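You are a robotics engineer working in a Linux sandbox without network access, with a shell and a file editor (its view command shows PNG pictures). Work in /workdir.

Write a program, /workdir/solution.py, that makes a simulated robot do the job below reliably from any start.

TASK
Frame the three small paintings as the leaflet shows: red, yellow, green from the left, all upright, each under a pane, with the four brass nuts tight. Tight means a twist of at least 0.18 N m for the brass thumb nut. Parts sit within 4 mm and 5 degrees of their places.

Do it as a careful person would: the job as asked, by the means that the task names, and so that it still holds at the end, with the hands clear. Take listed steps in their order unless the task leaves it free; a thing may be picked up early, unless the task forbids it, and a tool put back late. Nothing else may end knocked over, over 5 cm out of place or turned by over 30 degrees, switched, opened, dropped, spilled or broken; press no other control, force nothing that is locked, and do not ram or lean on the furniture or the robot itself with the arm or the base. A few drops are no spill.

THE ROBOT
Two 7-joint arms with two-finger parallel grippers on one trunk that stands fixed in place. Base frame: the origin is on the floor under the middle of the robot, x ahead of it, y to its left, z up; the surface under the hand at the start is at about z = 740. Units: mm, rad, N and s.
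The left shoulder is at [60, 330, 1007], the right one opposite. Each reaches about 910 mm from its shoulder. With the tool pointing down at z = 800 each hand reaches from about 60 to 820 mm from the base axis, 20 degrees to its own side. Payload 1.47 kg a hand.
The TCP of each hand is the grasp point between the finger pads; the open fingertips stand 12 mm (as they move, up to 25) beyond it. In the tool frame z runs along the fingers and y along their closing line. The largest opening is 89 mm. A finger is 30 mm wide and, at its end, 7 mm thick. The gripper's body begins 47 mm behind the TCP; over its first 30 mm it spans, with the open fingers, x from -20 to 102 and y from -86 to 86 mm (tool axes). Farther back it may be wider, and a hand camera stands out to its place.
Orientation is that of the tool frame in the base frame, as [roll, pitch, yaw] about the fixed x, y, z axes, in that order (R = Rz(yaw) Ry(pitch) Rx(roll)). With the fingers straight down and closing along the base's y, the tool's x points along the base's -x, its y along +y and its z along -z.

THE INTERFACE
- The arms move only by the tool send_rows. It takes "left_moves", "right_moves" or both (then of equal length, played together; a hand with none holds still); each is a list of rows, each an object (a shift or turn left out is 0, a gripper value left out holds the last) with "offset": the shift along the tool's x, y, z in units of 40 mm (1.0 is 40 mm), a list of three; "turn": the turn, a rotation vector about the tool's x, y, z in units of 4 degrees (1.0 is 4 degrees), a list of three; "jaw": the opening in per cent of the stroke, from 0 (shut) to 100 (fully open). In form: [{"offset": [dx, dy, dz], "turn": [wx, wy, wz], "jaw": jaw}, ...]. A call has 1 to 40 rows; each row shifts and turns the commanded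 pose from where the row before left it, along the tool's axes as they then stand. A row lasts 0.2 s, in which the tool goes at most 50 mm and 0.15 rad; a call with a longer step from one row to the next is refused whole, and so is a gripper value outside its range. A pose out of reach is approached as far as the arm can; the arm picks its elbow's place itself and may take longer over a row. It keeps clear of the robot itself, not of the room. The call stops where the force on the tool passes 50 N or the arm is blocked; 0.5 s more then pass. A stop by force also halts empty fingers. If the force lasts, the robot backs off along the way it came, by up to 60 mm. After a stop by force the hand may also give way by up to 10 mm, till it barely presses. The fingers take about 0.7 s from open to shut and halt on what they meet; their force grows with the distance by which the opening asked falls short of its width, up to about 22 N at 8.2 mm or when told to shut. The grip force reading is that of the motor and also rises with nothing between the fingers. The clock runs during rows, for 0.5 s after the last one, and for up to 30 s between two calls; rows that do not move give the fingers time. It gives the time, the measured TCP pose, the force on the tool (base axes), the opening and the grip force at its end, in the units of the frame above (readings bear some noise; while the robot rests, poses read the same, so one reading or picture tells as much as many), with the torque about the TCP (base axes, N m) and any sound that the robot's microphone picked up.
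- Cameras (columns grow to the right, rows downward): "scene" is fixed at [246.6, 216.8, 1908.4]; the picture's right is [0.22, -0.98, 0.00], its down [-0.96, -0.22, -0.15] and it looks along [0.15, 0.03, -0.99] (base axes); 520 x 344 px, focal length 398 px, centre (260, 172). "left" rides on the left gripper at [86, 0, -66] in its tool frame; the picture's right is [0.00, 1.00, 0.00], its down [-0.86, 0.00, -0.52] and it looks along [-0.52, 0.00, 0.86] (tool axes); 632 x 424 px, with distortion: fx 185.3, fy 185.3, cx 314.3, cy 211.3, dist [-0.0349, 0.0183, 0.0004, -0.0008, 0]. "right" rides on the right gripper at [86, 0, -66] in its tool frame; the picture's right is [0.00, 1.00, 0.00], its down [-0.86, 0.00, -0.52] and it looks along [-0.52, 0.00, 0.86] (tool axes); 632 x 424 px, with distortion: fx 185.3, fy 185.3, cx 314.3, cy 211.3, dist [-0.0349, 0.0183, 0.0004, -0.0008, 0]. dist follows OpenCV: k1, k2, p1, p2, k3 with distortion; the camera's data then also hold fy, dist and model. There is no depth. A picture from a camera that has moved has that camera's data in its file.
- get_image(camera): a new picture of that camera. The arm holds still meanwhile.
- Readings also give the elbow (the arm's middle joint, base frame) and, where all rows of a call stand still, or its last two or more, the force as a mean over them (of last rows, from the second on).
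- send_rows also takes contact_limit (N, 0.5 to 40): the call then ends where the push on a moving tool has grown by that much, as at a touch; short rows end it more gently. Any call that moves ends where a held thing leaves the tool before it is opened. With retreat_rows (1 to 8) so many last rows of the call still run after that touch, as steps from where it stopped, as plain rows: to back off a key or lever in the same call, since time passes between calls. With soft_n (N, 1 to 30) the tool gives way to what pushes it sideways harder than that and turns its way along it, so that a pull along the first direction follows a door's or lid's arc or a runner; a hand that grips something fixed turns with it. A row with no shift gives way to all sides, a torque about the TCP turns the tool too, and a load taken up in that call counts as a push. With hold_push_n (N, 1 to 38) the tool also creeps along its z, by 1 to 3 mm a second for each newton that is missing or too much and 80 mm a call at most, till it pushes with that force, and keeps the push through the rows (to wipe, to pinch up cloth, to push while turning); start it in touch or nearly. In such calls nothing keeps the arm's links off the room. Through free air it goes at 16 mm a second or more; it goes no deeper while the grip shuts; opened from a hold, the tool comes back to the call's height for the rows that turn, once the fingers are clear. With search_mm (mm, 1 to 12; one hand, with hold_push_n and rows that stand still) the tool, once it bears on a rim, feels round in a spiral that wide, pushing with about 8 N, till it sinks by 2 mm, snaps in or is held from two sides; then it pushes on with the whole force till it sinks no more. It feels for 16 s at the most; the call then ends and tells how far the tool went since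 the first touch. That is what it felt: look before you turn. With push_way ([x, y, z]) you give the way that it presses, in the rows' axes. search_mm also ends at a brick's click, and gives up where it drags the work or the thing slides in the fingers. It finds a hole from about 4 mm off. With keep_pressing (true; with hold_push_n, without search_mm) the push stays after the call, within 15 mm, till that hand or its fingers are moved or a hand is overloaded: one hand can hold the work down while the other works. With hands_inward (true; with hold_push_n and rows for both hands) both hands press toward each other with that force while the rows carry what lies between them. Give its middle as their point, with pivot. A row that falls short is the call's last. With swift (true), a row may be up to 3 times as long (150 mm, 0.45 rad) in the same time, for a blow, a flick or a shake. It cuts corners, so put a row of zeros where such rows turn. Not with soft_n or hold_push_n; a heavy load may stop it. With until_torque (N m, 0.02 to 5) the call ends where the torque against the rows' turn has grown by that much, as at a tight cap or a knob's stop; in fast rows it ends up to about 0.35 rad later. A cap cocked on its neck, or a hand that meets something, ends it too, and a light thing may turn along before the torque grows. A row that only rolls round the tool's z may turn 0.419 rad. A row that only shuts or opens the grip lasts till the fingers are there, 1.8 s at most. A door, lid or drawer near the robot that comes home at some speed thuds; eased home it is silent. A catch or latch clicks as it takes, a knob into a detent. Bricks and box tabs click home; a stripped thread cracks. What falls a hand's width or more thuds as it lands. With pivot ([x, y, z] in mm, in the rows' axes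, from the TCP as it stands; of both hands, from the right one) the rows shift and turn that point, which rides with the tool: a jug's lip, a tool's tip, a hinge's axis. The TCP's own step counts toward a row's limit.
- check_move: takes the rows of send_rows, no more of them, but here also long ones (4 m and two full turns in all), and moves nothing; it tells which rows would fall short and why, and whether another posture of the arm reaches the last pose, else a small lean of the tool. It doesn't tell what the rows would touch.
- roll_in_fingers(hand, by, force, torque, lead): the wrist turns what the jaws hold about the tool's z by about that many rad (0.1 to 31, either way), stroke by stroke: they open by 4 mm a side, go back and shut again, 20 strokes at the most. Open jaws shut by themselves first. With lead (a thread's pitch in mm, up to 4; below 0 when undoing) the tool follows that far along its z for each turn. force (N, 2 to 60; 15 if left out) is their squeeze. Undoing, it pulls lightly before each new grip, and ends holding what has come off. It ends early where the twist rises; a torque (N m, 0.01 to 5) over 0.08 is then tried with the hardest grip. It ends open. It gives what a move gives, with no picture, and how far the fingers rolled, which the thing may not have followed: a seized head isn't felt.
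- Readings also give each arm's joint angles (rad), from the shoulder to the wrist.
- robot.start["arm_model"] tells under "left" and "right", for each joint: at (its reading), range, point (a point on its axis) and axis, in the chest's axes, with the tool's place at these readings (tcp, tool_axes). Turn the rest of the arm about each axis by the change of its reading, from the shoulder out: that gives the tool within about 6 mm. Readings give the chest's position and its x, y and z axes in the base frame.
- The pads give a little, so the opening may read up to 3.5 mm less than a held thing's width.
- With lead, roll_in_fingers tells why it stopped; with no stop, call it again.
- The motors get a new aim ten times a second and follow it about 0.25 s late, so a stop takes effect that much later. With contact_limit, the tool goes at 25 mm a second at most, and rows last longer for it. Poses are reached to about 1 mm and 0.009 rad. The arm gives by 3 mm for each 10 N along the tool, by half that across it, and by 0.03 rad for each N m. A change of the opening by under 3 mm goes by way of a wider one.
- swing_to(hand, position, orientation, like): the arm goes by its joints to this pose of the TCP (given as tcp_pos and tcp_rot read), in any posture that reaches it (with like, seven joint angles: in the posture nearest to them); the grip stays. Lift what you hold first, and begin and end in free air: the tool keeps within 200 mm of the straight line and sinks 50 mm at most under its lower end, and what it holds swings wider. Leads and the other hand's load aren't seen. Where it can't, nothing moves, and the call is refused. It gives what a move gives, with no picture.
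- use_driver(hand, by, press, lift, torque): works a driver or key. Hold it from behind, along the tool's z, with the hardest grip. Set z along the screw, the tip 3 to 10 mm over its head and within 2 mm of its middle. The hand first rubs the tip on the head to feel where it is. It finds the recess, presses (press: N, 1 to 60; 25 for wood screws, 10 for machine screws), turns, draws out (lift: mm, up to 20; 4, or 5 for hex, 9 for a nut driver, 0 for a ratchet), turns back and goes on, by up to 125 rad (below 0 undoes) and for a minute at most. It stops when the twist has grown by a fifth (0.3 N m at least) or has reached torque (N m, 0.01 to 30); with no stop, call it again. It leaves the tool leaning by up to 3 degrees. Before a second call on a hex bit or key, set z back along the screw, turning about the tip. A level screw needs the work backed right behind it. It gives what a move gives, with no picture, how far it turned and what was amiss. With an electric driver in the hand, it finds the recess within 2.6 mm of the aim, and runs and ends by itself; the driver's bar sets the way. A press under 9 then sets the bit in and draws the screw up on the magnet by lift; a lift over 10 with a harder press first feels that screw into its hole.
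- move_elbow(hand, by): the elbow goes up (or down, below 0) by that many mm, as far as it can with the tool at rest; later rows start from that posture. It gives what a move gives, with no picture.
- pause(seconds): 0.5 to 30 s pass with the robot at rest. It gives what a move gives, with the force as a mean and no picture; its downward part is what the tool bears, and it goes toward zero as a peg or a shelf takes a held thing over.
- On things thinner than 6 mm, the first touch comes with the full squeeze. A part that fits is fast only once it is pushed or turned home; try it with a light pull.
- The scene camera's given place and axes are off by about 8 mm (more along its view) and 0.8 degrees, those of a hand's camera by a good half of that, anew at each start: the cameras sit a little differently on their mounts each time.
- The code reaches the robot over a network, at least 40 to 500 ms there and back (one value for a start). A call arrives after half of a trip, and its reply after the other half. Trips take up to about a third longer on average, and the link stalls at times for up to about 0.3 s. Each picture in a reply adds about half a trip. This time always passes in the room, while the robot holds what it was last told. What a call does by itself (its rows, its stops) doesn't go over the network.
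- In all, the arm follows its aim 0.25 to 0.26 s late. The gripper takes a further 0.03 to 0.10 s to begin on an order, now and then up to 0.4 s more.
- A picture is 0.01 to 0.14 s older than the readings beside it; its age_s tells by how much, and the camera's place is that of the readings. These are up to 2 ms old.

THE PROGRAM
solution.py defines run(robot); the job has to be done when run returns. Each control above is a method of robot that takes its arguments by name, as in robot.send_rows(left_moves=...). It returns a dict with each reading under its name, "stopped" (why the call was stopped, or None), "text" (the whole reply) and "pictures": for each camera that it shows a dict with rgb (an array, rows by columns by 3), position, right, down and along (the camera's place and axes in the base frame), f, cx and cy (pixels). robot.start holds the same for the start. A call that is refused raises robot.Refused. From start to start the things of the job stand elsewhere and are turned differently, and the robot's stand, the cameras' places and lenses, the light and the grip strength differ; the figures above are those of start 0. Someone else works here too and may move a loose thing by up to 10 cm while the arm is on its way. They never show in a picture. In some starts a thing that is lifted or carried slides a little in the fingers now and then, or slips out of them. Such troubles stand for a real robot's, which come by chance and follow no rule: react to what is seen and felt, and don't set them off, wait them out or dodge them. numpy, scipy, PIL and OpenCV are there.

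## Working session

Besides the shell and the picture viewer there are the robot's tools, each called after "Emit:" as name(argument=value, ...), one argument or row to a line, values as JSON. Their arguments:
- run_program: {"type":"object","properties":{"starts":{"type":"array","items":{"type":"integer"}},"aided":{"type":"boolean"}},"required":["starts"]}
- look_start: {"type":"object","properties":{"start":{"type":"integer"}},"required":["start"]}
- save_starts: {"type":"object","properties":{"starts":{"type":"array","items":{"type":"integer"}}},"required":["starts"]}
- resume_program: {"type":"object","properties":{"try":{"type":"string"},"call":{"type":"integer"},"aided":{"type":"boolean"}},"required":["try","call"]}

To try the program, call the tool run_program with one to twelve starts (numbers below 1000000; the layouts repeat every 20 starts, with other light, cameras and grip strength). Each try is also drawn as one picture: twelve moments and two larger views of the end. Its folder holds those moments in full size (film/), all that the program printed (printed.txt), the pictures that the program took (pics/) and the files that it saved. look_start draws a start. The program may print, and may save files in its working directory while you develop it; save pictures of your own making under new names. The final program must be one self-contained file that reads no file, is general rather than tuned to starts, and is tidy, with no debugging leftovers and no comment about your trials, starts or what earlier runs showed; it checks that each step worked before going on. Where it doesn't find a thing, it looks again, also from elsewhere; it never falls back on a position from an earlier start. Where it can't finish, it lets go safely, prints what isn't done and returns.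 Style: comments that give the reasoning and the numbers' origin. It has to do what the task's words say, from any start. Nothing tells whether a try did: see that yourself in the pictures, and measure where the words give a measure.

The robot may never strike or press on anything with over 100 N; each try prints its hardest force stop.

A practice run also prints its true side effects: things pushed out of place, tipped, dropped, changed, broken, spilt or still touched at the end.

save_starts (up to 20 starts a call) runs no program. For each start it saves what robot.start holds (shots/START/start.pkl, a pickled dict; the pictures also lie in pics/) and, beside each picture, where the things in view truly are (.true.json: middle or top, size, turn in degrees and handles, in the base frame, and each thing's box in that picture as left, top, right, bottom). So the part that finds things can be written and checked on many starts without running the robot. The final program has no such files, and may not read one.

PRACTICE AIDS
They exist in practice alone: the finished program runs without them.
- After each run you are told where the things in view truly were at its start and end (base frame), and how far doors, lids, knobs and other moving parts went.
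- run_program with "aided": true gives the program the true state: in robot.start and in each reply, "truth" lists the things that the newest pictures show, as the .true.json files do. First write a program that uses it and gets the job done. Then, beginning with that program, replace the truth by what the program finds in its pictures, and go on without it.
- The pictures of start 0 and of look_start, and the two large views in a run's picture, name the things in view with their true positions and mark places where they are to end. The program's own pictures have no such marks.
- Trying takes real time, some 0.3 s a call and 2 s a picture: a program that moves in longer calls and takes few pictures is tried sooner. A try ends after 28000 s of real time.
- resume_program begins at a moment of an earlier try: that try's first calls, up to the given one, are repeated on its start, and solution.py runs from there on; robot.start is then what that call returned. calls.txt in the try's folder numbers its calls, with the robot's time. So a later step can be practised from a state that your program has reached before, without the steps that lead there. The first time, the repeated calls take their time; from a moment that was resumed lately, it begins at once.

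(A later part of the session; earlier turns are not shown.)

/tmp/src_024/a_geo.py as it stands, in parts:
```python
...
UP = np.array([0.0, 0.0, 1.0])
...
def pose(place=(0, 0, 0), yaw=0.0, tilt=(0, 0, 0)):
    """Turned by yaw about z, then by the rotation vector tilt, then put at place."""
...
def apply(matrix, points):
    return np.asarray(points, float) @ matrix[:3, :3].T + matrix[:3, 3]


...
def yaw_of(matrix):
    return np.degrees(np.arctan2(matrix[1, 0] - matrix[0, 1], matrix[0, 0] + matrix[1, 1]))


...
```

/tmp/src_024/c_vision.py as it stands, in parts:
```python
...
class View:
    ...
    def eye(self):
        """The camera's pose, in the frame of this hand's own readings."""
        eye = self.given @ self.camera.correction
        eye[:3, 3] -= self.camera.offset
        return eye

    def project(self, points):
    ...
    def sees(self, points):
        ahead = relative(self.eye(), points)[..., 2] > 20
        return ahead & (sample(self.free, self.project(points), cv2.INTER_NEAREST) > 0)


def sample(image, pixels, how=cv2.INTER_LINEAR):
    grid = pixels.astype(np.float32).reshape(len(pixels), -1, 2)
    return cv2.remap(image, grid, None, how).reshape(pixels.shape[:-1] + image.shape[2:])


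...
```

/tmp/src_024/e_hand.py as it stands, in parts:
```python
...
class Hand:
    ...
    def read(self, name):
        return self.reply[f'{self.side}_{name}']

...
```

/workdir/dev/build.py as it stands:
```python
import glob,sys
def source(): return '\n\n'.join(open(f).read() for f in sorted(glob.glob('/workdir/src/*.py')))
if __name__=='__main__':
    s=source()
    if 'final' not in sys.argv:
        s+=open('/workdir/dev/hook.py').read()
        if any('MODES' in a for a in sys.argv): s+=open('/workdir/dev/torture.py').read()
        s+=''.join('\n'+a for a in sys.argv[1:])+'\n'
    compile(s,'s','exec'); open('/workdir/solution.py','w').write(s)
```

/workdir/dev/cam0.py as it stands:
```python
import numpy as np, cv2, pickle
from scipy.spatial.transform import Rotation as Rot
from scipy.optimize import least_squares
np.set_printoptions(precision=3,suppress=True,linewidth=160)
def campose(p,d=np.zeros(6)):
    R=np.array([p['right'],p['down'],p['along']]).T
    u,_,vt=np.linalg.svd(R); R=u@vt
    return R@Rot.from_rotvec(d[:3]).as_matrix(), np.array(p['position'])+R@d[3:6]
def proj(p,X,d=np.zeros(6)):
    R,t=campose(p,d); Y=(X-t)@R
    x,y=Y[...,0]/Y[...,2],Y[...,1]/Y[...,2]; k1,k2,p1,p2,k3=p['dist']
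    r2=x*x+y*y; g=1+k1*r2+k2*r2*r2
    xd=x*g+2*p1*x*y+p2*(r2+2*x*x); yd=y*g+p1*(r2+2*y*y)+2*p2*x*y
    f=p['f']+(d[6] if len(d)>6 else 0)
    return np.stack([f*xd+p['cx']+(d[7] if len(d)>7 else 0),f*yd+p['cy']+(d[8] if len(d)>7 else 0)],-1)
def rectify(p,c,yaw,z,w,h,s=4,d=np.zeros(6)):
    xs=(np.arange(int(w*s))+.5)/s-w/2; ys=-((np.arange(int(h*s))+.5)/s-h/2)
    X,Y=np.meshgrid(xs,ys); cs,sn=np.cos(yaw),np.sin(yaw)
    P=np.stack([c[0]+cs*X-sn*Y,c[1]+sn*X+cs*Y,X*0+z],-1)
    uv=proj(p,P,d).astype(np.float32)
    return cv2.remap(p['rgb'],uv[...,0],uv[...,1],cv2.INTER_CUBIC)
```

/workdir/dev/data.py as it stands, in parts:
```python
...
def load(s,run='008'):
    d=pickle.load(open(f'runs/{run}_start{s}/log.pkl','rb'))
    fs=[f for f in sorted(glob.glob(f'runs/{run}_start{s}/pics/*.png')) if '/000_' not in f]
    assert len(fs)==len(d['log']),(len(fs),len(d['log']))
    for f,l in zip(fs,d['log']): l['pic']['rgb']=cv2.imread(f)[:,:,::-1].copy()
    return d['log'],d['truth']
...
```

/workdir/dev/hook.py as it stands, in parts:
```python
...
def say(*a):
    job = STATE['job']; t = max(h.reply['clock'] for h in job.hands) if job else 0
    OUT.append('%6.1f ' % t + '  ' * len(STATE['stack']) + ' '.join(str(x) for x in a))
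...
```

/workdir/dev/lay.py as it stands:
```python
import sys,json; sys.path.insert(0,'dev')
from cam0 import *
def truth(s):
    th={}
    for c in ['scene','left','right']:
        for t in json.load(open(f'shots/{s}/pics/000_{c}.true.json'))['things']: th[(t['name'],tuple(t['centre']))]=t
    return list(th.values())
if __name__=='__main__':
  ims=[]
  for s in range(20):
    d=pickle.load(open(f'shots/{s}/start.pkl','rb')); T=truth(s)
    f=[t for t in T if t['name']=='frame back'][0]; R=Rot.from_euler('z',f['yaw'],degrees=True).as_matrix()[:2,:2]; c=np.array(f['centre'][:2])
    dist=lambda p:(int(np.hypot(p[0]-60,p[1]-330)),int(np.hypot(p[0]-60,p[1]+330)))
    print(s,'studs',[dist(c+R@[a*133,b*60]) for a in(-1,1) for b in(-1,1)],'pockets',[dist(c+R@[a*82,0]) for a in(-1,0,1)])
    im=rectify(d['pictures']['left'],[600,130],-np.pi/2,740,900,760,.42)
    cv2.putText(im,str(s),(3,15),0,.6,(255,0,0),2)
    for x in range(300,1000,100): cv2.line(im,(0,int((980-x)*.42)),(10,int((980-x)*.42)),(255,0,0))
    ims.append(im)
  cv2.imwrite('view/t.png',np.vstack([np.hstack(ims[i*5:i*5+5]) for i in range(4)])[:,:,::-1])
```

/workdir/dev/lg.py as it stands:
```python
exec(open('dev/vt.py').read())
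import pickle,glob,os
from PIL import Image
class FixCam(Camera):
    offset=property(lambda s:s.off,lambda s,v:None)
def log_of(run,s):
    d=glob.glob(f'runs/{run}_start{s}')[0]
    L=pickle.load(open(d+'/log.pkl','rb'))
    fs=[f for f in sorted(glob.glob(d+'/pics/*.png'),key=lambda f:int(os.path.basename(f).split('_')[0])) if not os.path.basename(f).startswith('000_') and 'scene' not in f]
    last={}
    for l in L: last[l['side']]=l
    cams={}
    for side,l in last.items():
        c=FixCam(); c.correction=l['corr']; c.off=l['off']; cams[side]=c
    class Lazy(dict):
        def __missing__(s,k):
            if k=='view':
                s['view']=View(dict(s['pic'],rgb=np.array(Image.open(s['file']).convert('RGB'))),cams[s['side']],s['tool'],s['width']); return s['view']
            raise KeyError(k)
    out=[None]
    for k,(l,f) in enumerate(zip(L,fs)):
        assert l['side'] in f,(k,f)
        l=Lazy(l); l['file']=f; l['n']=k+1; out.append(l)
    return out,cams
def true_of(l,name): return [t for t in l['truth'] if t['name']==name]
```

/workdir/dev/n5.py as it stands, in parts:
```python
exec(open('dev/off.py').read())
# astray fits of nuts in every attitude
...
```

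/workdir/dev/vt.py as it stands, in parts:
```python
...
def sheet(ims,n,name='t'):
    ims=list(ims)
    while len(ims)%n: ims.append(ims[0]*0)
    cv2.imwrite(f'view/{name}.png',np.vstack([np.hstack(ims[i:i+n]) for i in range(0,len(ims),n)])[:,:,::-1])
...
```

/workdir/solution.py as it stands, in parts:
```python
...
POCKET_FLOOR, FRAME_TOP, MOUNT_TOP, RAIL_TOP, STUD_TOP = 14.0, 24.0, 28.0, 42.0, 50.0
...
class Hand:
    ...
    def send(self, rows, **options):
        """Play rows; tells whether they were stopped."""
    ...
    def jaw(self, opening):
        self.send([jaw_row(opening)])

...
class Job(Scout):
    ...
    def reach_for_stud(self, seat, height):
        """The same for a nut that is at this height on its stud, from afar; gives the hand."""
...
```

View /workdir/runs/024_start44/film.png

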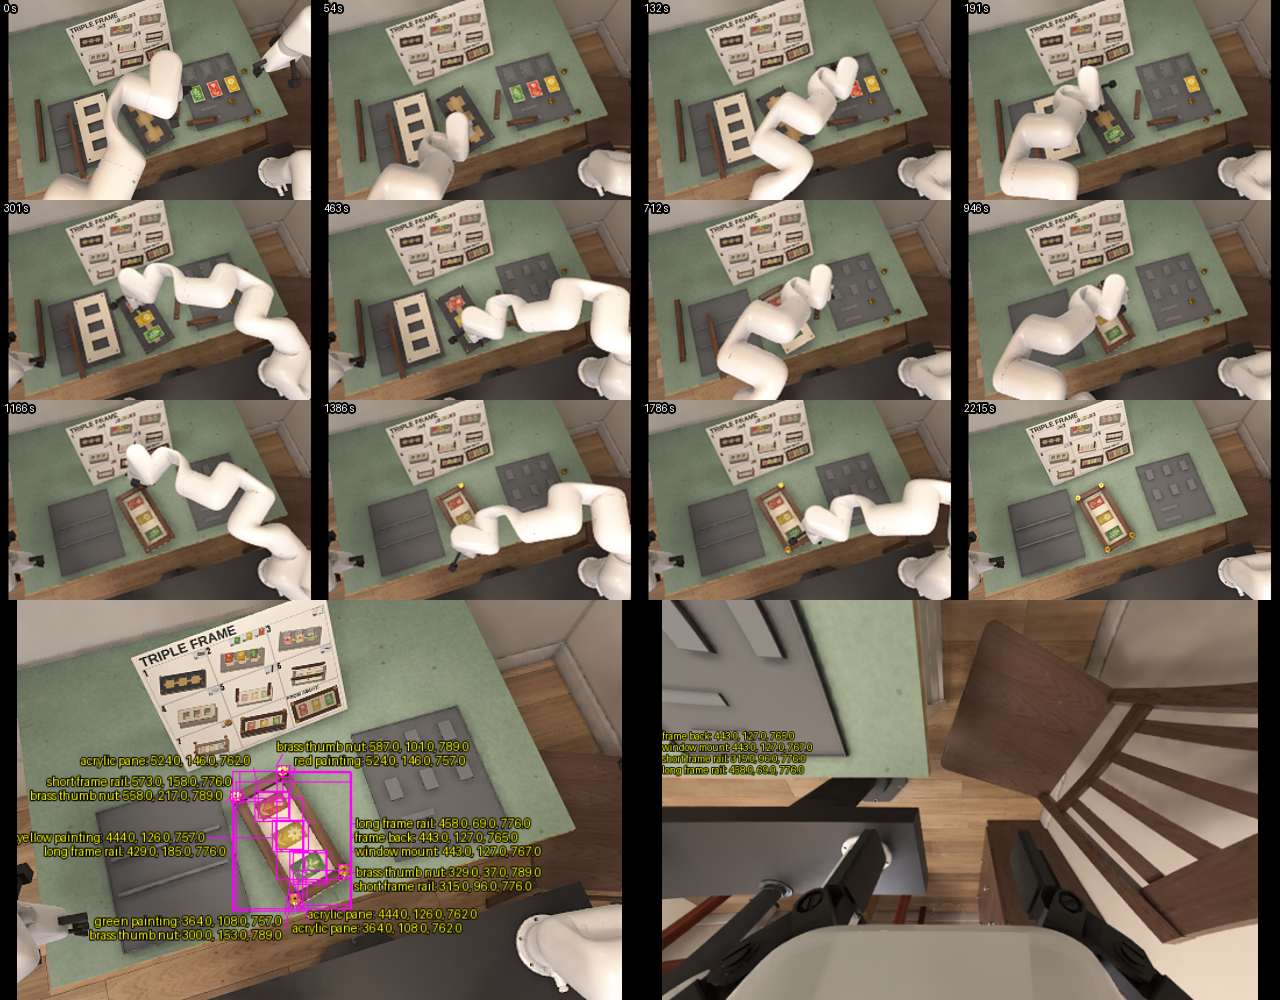

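```bash
cd /workdir && mkdir -p ends && cat > ends/024.txt <<'E'
40 F 493 170 765 -176 R 574 177 757 -176 P 574 177 762 -176 Y 493 171 757 -176 P 411 164 762 4 G 411 164 757 -176 P 492 171 762 5 M 494 169 767 -176 S 625 180 776 94 L 488 230 776 4 S 360 160 776 -86 L 497 110 776 4 N 356 220 789 0 N 621 240 789 0 N 630 120 789 0 N 364 101 789 0
41 F 617 126 765 -91 R 618 207 757 -91 P 616 44 762 -91 Y 617 125 757 -91 P 617 125 762 -91 G 615 44 757 -92 P 619 207 762 89 M 618 125 767 89 S 615 -8 776 -1 L 678 124 776 -91 S 620 259 776 179 L 557 126 776 -91 N 555 -6 789 0 N 674 -8 789 0 N 559 260 789 0 N 679 258 789 0
42 F 447 139 765 160 R 371 167 757 -20 P 370 168 762 159 Y 448 139 757 -20 P 446 139 762 -20 G 524 109 757 -20 P 524 110 762 -21 M 447 139 767 -21 S 572 92 776 -110 L 468 195 776 159 S 323 186 776 69 L 427 82 776 -21 N 343 241 789 0 N 551 36 789 0 N 592 149 789 0 N 301 129 789 0
43 F 567 113 765 16 R 646 136 757 -165 P 646 135 762 -165 Y 567 114 757 -164 P 488 91 762 16 G 488 91 757 -165 P 568 114 762 16 M 568 113 767 -164 S 439 76 776 -74 L 551 170 776 16 S 696 149 776 106 L 583 54 776 16 N 423 134 789 0 N 679 207 789 0 N 712 92 789 0 N 456 19 789 0
44 F 443 127 765 14 R 524 146 757 -166 P 524 146 762 14 Y 444 126 757 -166 P 444 126 762 14 G 364 108 757 -166 P 364 108 762 13 M 443 127 767 14 S 315 96 776 104 L 458 69 776 14 S 573 158 776 -76 L 429 185 776 14 N 587 101 789 0 N 329 37 789 0 N 558 217 789 0 N 300 153 789 0
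45 F 560 126 765 -31 R 489 169 757 -31 P 489 169 762 -31 Y 560 127 757 -31 P 561 127 762 -31 G 631 85 757 -31 P 630 85 762 -31 M 561 126 767 -31 S 674 57 776 -121 L 592 177 776 -31 S 447 196 776 59 L 530 75 776 149 N 415 144 789 0 N 705 109 789 0 N 477 247 789 0 N 643 6 789 0
46 F 544 95 765 176 R 462 101 757 -4 P 463 102 762 -4 Y 545 95 757 -4 P 545 96 762 -4 G 627 90 757 -5 P 625 89 762 -4 M 544 96 767 -4 S 412 104 776 -94 L 549 155 776 -4 S 678 87 776 -94 L 541 35 776 176 N 407 45 789 0 N 416 165 789 0 N 673 26 789 0 N 681 146 789 0
47 F 574 40 765 -91 R 575 122 757 -91 P 574 40 762 -90 Y 574 41 757 -91 P 573 -42 762 -91 G 572 -42 757 -91 P 575 122 762 -91 M 574 40 767 89 S 573 -94 776 -1 L 515 40 776 -91 S 575 174 776 179 L 634 40 776 -91 N 513 -92 789 0 N 633 -93 789 0 N 515 174 789 0 N 635 173 789 0
48 F 532 195 765 15 R 611 217 757 -165 P 610 216 762 -165 Y 532 196 757 -165 P 453 174 762 15 G 453 175 757 -165 P 532 196 762 15 M 532 195 767 -166 S 660 229 776 -75 L 547 137 776 15 S 403 161 776 -75 L 516 253 776 -165 N 676 171 789 0 N 388 219 789 0 N 645 287 789 0 N 419 103 789 0
49 F 539 184 765 -90 R 540 266 757 -90 P 540 266 762 -90 Y 539 185 757 -90 P 539 102 762 -90 G 539 102 757 -90 P 540 184 762 -90 M 540 184 767 -90 S 540 318 776 0 L 600 184 776 -90 S 539 51 776 179 L 480 184 776 -90 N 598 51 789 0 N 480 318 789 0 N 478 52 789 0 N 600 317 789 0
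50 F 576 133 765 -4 R 494 139 757 -4 P 657 127 762 -4 Y 576 134 757 -4 P 576 134 762 -4 G 658 127 757 -4 P 495 139 762 -4 M 576 132 767 -4 S 709 122 776 85 L 572 73 776 -5 S 443 144 776 -94 L 582 193 776 -4 N 439 83 789 0 N 448 203 789 0 N 705 63 789 0 N 713 183 789 0
51 F 595 187 765 -5 R 514 194 757 -5 P 595 187 762 -4 Y 596 188 757 -5 P 677 180 762 -5 G 677 180 757 -4 P 513 193 762 -4 M 596 187 767 -5 S 462 197 776 85 L 601 247 776 175 S 728 176 776 85 L 590 126 776 -5 N 458 138 789 0 N 723 116 789 0 N 468 258 789 0 N 733 236 789 0
E
cat > dev/ends.py <<'E'
import sys,numpy as np
SE={'R':[(-82,0,757,0)],'Y':[(0,0,757,0)],'G':[(82,0,757,0)],'P':[(k*82,0,762,0) for k in(-1,0,1)],'M':[(0,0,767,0)],'S':[(k*133,0,776,90) for k in(-1,1)],'L':[(0,k*60,776,0) for k in(-1,1)],'N':[(a*133,b*60,789,0) for a in(-1,1) for b in(-1,1)]}
for l in open(sys.argv[1]):
    w=l.split(); T=[(w[i],*map(float,w[i+1:i+5])) for i in range(1,len(w),5)]; _,fx,fy,_,fa=T[0]; own=fa
    if np.sin(np.radians(fa))>0: fa+=180
    c,s=np.cos(np.radians(fa)),np.sin(np.radians(fa)); D=A=0; used=set()
    for k,x,y,z,a in T[1:]:
        p=np.array([c*(x-fx)+s*(y-fy),c*(y-fy)-s*(x-fx),z]); q=min(SE[k],key=lambda q:np.linalg.norm(p-q[:3])); used.add((k,q))
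        m=360 if k in'RYG' else 180; D=max(D,np.linalg.norm(p-q[:3])); A=max(A,0 if k=='N' else abs((a-fa-q[3]+m/2)%m-m/2))
    print(w[0],'seats',len(used),'worst %.1f mm %.0f deg'%(D,A),'' if own==fa else '(frame used the other way round)')
E
python dev/ends.py ends/024.txt; python - <<'E'
import glob,cv2,numpy as np
ims=[]
for s in range(40,52):
    f=sorted(glob.glob(f'runs/024_start{s}/film/*.png'))[-1]; im=cv2.imread(f); ims.append(im)
print(ims[0].shape)
fs=sorted(glob.glob('runs/024_start42/pics/*.png')); print(len(fs),fs[-4:])
E
grep -n -B3 -A3 "stop" runs/024_start42/calls.txt | head -30
```

```text
40 seats 15 worst 1.5 mm 1 deg 
41 seats 15 worst 1.4 mm 1 deg 
42 seats 15 worst 2.0 mm 1 deg (frame used the other way round)
43 seats 15 worst 1.4 mm 1 deg (frame used the other way round)
44 seats 15 worst 1.7 mm 1 deg (frame used the other way round)
45 seats 15 worst 1.8 mm 0 deg 
46 seats 15 worst 1.8 mm 1 deg (frame used the other way round)
47 seats 15 worst 1.7 mm 1 deg 
48 seats 15 worst 1.2 mm 1 deg (frame used the other way round)
49 seats 15 worst 1.4 mm 1 deg 
50 seats 15 worst 1.8 mm 1 deg 
51 seats 15 worst 1.7 mm 1 deg 
(400, 640, 3)
93 ['runs/024_start42/pics/751_left.png', 'runs/024_start42/pics/755_left.png', 'runs/024_start42/pics/767_left.png', 'runs/024_start42/pics/769_left.png']
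```

```bash
cd /workdir && python - <<'E'
import glob,json,numpy as np,os
T={int(l.split()[0]):(float(l.split()[1]),l.split()[3]) for l in open('runs/024_start42/calls.txt') if l[0].isdigit()}
for f in sorted(glob.glob('runs/024_start42/pics/*.json'))[12:40]:
    d=json.load(open(f)); n=int(os.path.basename(f).split('_')[0]); print(os.path.basename(f),np.round(d['position']),np.round(d['along'],2))
print(' '.join('%d:%.0f%s'%(k,v[0],'' if v[1]=='send_rows' else v[1][:3]) for k,v in T.items() if 50<k<210))
E
cat shots/2/pics/000_left.true.json | head -c 900; echo; python - <<'E'
exec(open('/workdir/dev/lay.py').read().split('if __name__')[0]) if False else None
import json,glob
for s in range(20):
    for f in glob.glob(f'/workdir/shots/{s}/pics/*scene.true.json'):
        d=json.load(open(f)); d=d if isinstance(d,list) else d.get('things',d)
        print(s,[t.get('yaw') for t in d if t['name']=='frame back'],end='; ')
E
```

```text
042_right.json [383. 204. 929.] [ 0.28 -0.51 -0.81]
045_right.json [459. 102. 948.] [-0.22  0.13 -0.97]
047_right.json [499.  98. 939.] [-0.4   0.33 -0.86]
053_left.json [ 540. -122.  904.] [-0.52  0.01 -0.86]
057_left.json [ 539. -232.  905.] [-0.52  0.01 -0.86]
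061_left.json [ 569. -176.  873.] [-0.5  -0.   -0.86]
075_left.json [386. 206. 902.] [-0.19 -0.48 -0.86]
096_right.json [ 544. -317.  906.] [-0.52  0.01 -0.86]
099_right.json [ 547. -208.  905.] [-0.52  0.01 -0.86]
102_right.json [ 572. -262.  872.] [-0.52  0.   -0.86]
115_right.json [462. 178. 902.] [-0.19 -0.48 -0.86]
138_left.json [546. -37. 906.] [-0.51  0.   -0.86]
142_left.json [ 544. -148.  905.] [-0.52 -0.   -0.86]
145_left.json [569. -88. 872.] [-0.5  -0.01 -0.86]
157_left.json [578.  67. 902.] [-0.45  0.26 -0.85]
159_left.json [522. -25. 903.] [-0.44  0.26 -0.86]
162_left.json [517.  52. 902.] [-0.45 -0.25 -0.86]
164_left.json [569. -45. 900.] [-0.46 -0.24 -0.85]
168_left.json [567.  38. 855.] [-0.45 -0.4  -0.8 ]
178_left.json [537. 148. 901.] [-0.19 -0.48 -0.86]
195_left.json [651. -38. 899.] [-0.52  0.01 -0.85]
197_left.json [ 648. -149.  900.] [-0.51  0.   -0.86]
200_left.json [675. -89. 870.] [-0.51 -0.01 -0.86]
210_left.json [355. 129. 899.] [ 0.19  0.48 -0.86]
229_right.json [ 650. -234.  899.] [-0.52  0.   -0.86]
231_right.json [ 653. -127.  899.] [-0.52  0.01 -0.86]
234_right.json [ 674. -176.  871.] [-0.51  0.01 -0.86]
246_right.json [463. 179. 900.] [-0.19 -0.48 -0.86]
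51:118 52:119 53:120 54:121 55:123 56:124 57:126 58:128 59:128get 60:130 61:132 62:134 63:135 64:136 65:137 66:138 67:139 68:141 69:142 70:144 71:145 72:147 73:149 74:152 75:154swi 76:157 77:157get 78:158 79:159get 80:160 81:162 82:162get 83:164 84:165 85:166 86:167 87:168 88:170 89:171 90:173 91:175swi 92:178 93:178get 94:179 95:182 96:183 97:184 98:185 99:186 100:187 101:188 102:190 103:191 104:192 105:194 106:196 107:197 108:199 109:201 110:206 111:208swi 112:212 113:212get 114:213 115:215swi 116:217 117:217get 118:218 119:220 120:220get 121:222 122:223 123:225 124:226 125:227 126:228 127:230 128:232 129:238 130:238get 131:240 132:240get 133:253 134:253get 135:255 136:255get 137:274 138:278 139:278get 140:280 141:281 142:282 143:283 144:285 145:286 146:288 147:290 148:290get 149:292 150:296 151:297 152:298 153:299 154:300 155:301 156:303 157:304 158:306 159:307 160:309 161:312 162:315 163:316 164:316get 165:318 166:318get 167:319 168:322 169:322get 170:323 171:324 172:326 173:327 174:328 175:330 176:331 177:335 178:335get 179:336 180:339 181:340 182:341 183:342 184:343 185:344 186:345 187:347 188:348 189:350 190:351 191:353 192:355 193:359 194:362 195:362get 196:364 197:364get 198:366 199:368 200:368get 201:370 202:370 203:372 204:373 205:374 206:375 207:377 208:378 209:379
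{"time_s": 0.0, "things": [{"name": "frame back", "centre": [447.0, 140.0, 765.0], "size": [290.0, 144.0, 50.0], "yaw": 159.0, "tilt": 0, "foot_top_z": [740.0, 790.0], "box": [239, 40, 381, 245]}, {"name": "red painting", "centre": [485.0, -175.0, 757.0], "size": [52.0, 76.0, 6.0], "yaw": -90.0, "tilt": 0, "foot_top_z": [754.0, 760.0], "box": [98, 166, 152, 205]}, {"name": "acrylic pane", "centre": [590.0, -88.0, 756.0], "size": [52.0, 76.0, 4.0], "yaw": -90.0, "tilt": 0, "foot_top_z": [754.0, 758.0], "box": [174, 216, 211, 246]}, {"name": "yellow painting", "centre": [485.0, -262.0, 757.0], "size": [52.0, 76.0, 6.0], "yaw": -90.0, "tilt": 0, "foot_top_z": [754.0, 760.0], "box": [40, 164, 106, 205]}, {"name": "acrylic pane", "centre": [590.0, -175.0, 756.0], "size": [52.0, 76.0, 4.0], "yaw": -90.0, "tilt": 0, "foot_top_z": [754.0, 758.0], "box": [131, 216, 172, 246]}, {"name": "green pai
0 [-175.0]; 1 [-90.0]; 2 [159.0]; 3 [16.0]; 4 [14.0]; 5 [-32.0]; 6 [176.0]; 7 [-90.0]; 8 [14.0]; 9 [-91.0]; 10 [-4.0]; 11 [-4.0]; 12 [-84.0]; 13 [-91.0]; 14 [101.0]; 15 [-91.0]; 16 [-179.0]; 17 [-174.0]; 18 [-91.0]; 19 [-96.0]; 
```

View /workdir/runs/024_start42/film.png

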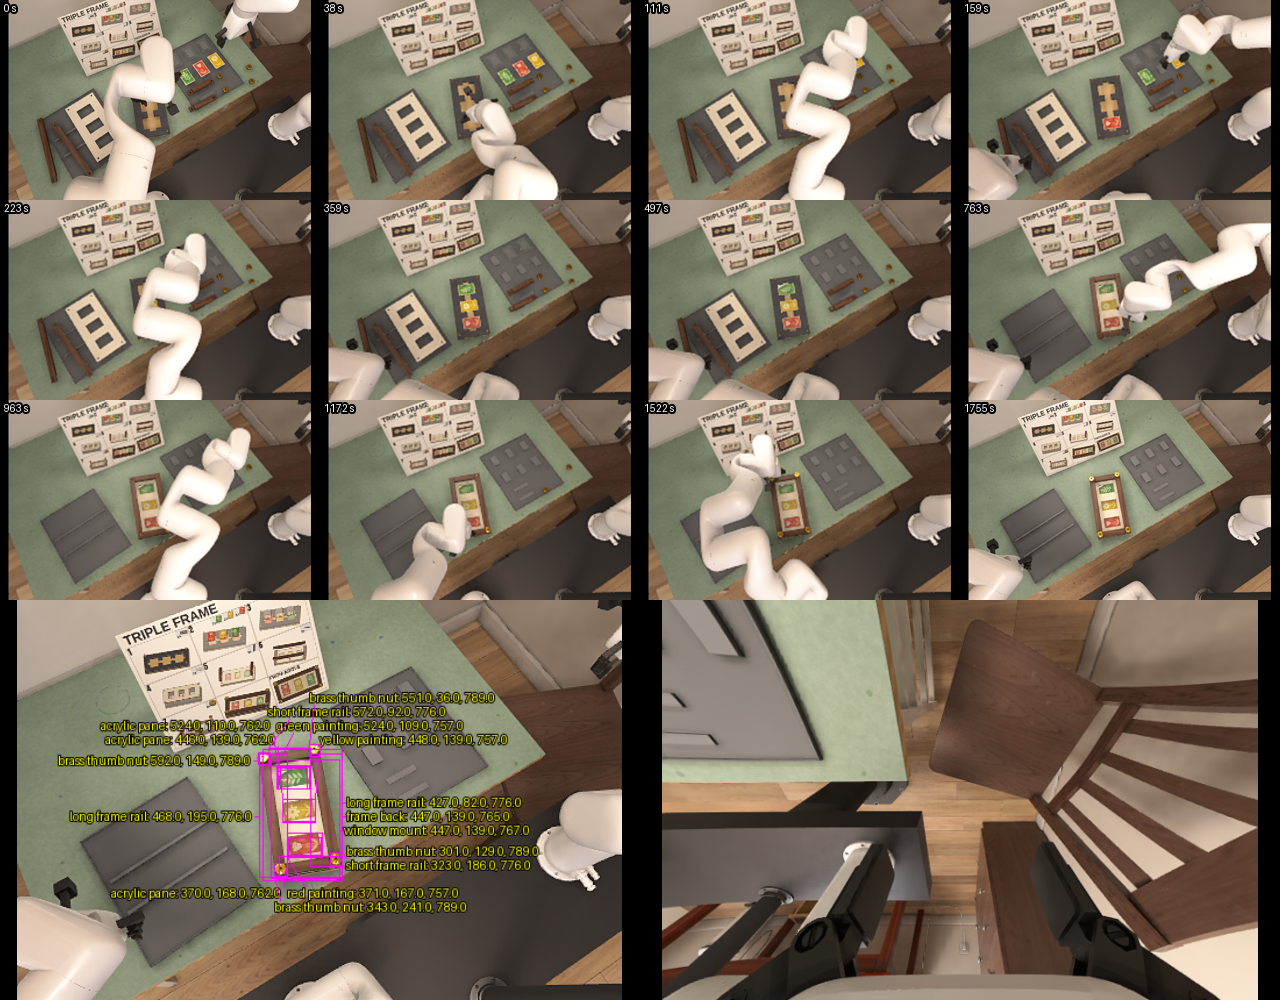

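```bash
cd /workdir && cat > /tmp/q.py <<'E'
exec(open('dev/off.py').read())
rows=[]
for run,s in (('018',14),('018',9),('018',3),('018',6)):
    L,cams=log_of(run,s); t=true_of(L[8],'frame back')[0]; fr=L[13]['frame']
    if abs((yaw_of(fr)-t['yaw']+180)%360-180)>90: fr=fr@pose(yaw=180)
    V=[L[n]['view'] for n in range(1,16)]
    def rect(P,n):
        P=apply(fr,P); n=fr[:3,:3]@n; acc=0; W=0
        for v in V:
            e=v.eye()[:3,3]; d=e-P; r=np.linalg.norm(d,axis=2); c=np.clip(d@n/r,0,1); w=(v.sees(P)*(c/r**2*1e4)**3)[...,None]
            acc=acc+sample(v.image,v.project(P),cv2.INTER_CUBIC)*w; W=W+w
        return (np.clip(acc/np.maximum(W,1e-15),0,1)**(1/1.5/1.6)*255).astype(np.uint8)
    x=np.arange(-160,160,.5); y=np.arange(85,-85,-.5); z=np.arange(28,-4,-.5)
    g=lambda a,b:np.meshgrid(a,b)
    X,Y=g(x,y); top=rect(np.dstack([X,Y,0*X+24]),UP)
    X,Z=g(x,z); far=rect(np.dstack([X,0*X+72,Z]),np.array([0,1.,0])); near=rect(np.dstack([X,0*X-72,Z]),np.array([0,-1.,0]))
    im=np.vstack([far,top,near]); cv2.putText(im,'%d yaw %d'%(s,t['yaw']),(5,80),0,.5,(255,255,0)); rows.append(im)
sheet(rows,2)
E
python /tmp/q.py
```

```text
(no output)
```

View /workdir/view/t.png

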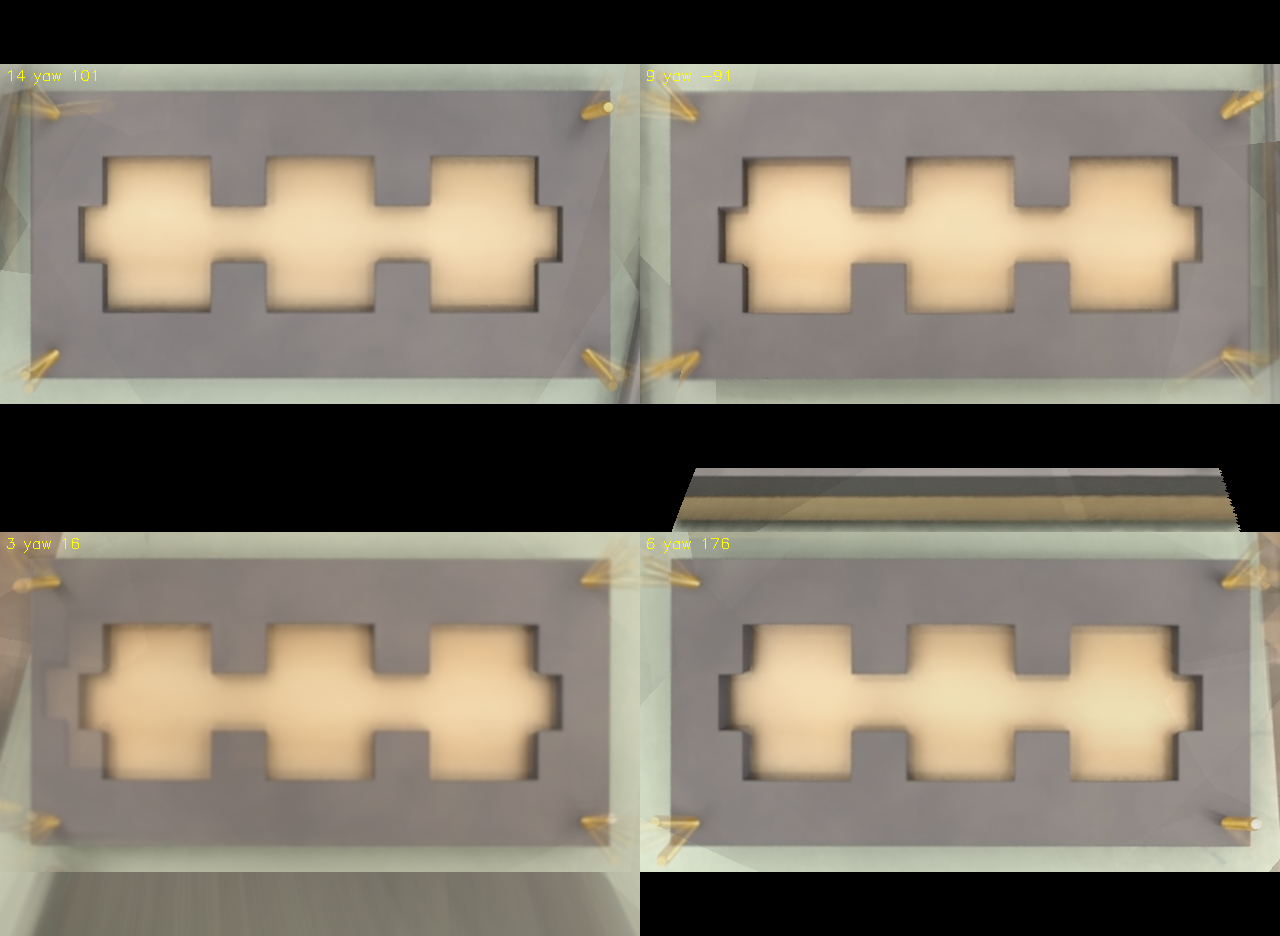

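```bash
cd /workdir && cat > dev/nuttest.py <<'E'
_do = Job.do
def do(self):
    _do(self)
    STATE['troubles'] = 0
    for k, seat in enumerate(self.room.filled[-4:]):
        hand = self.reach_for_stud(seat, RAIL_TOP); hand.jaw(0); hand.send([{}] * 4)
        def truth():
            ts = self.robot.get_image(camera=hand.side).get('truth') or []; c = apply(self.room.frame @ seat.pose, 7 * UP)
            return [(t['name'][:5], t['yaw']) for t in ts if t['name'] == 'frame back' or 'nut' in t['name'] and np.linalg.norm(c - t['centre']) < 8]
        t0, a, T = hand.read('torque')[2], truth(), []
        for _ in range(14):
            hand.send([{'turn': [0, 0, (-1.0 if k % 2 == 0 else 1.0) / 4]}, {}, {}]); T.append(round(hand.read('torque')[2] - t0, 2))
        say('NUTTEST', 'undo' if k % 2 == 0 else 'tighten', hand.side, T, a, truth()); hand.jaw(40)
Job.do = do
E
python dev/build.py "LIMIT=3300; TROUBLES=9" "$(cat dev/nuttest.py)" && tail -3 solution.py | cut -c1-100; cp /tmp/solution_024.py /workdir/solution_024_good.txt
```

```text
            hand.send([{'turn': [0, 0, (-1.0 if k % 2 == 0 else 1.0) / 4]}, {}, {}]); T.append(round
        say('NUTTEST', 'undo' if k % 2 == 0 else 'tighten', hand.side, T, a, truth()); hand.jaw(40)
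Job.do = do
```

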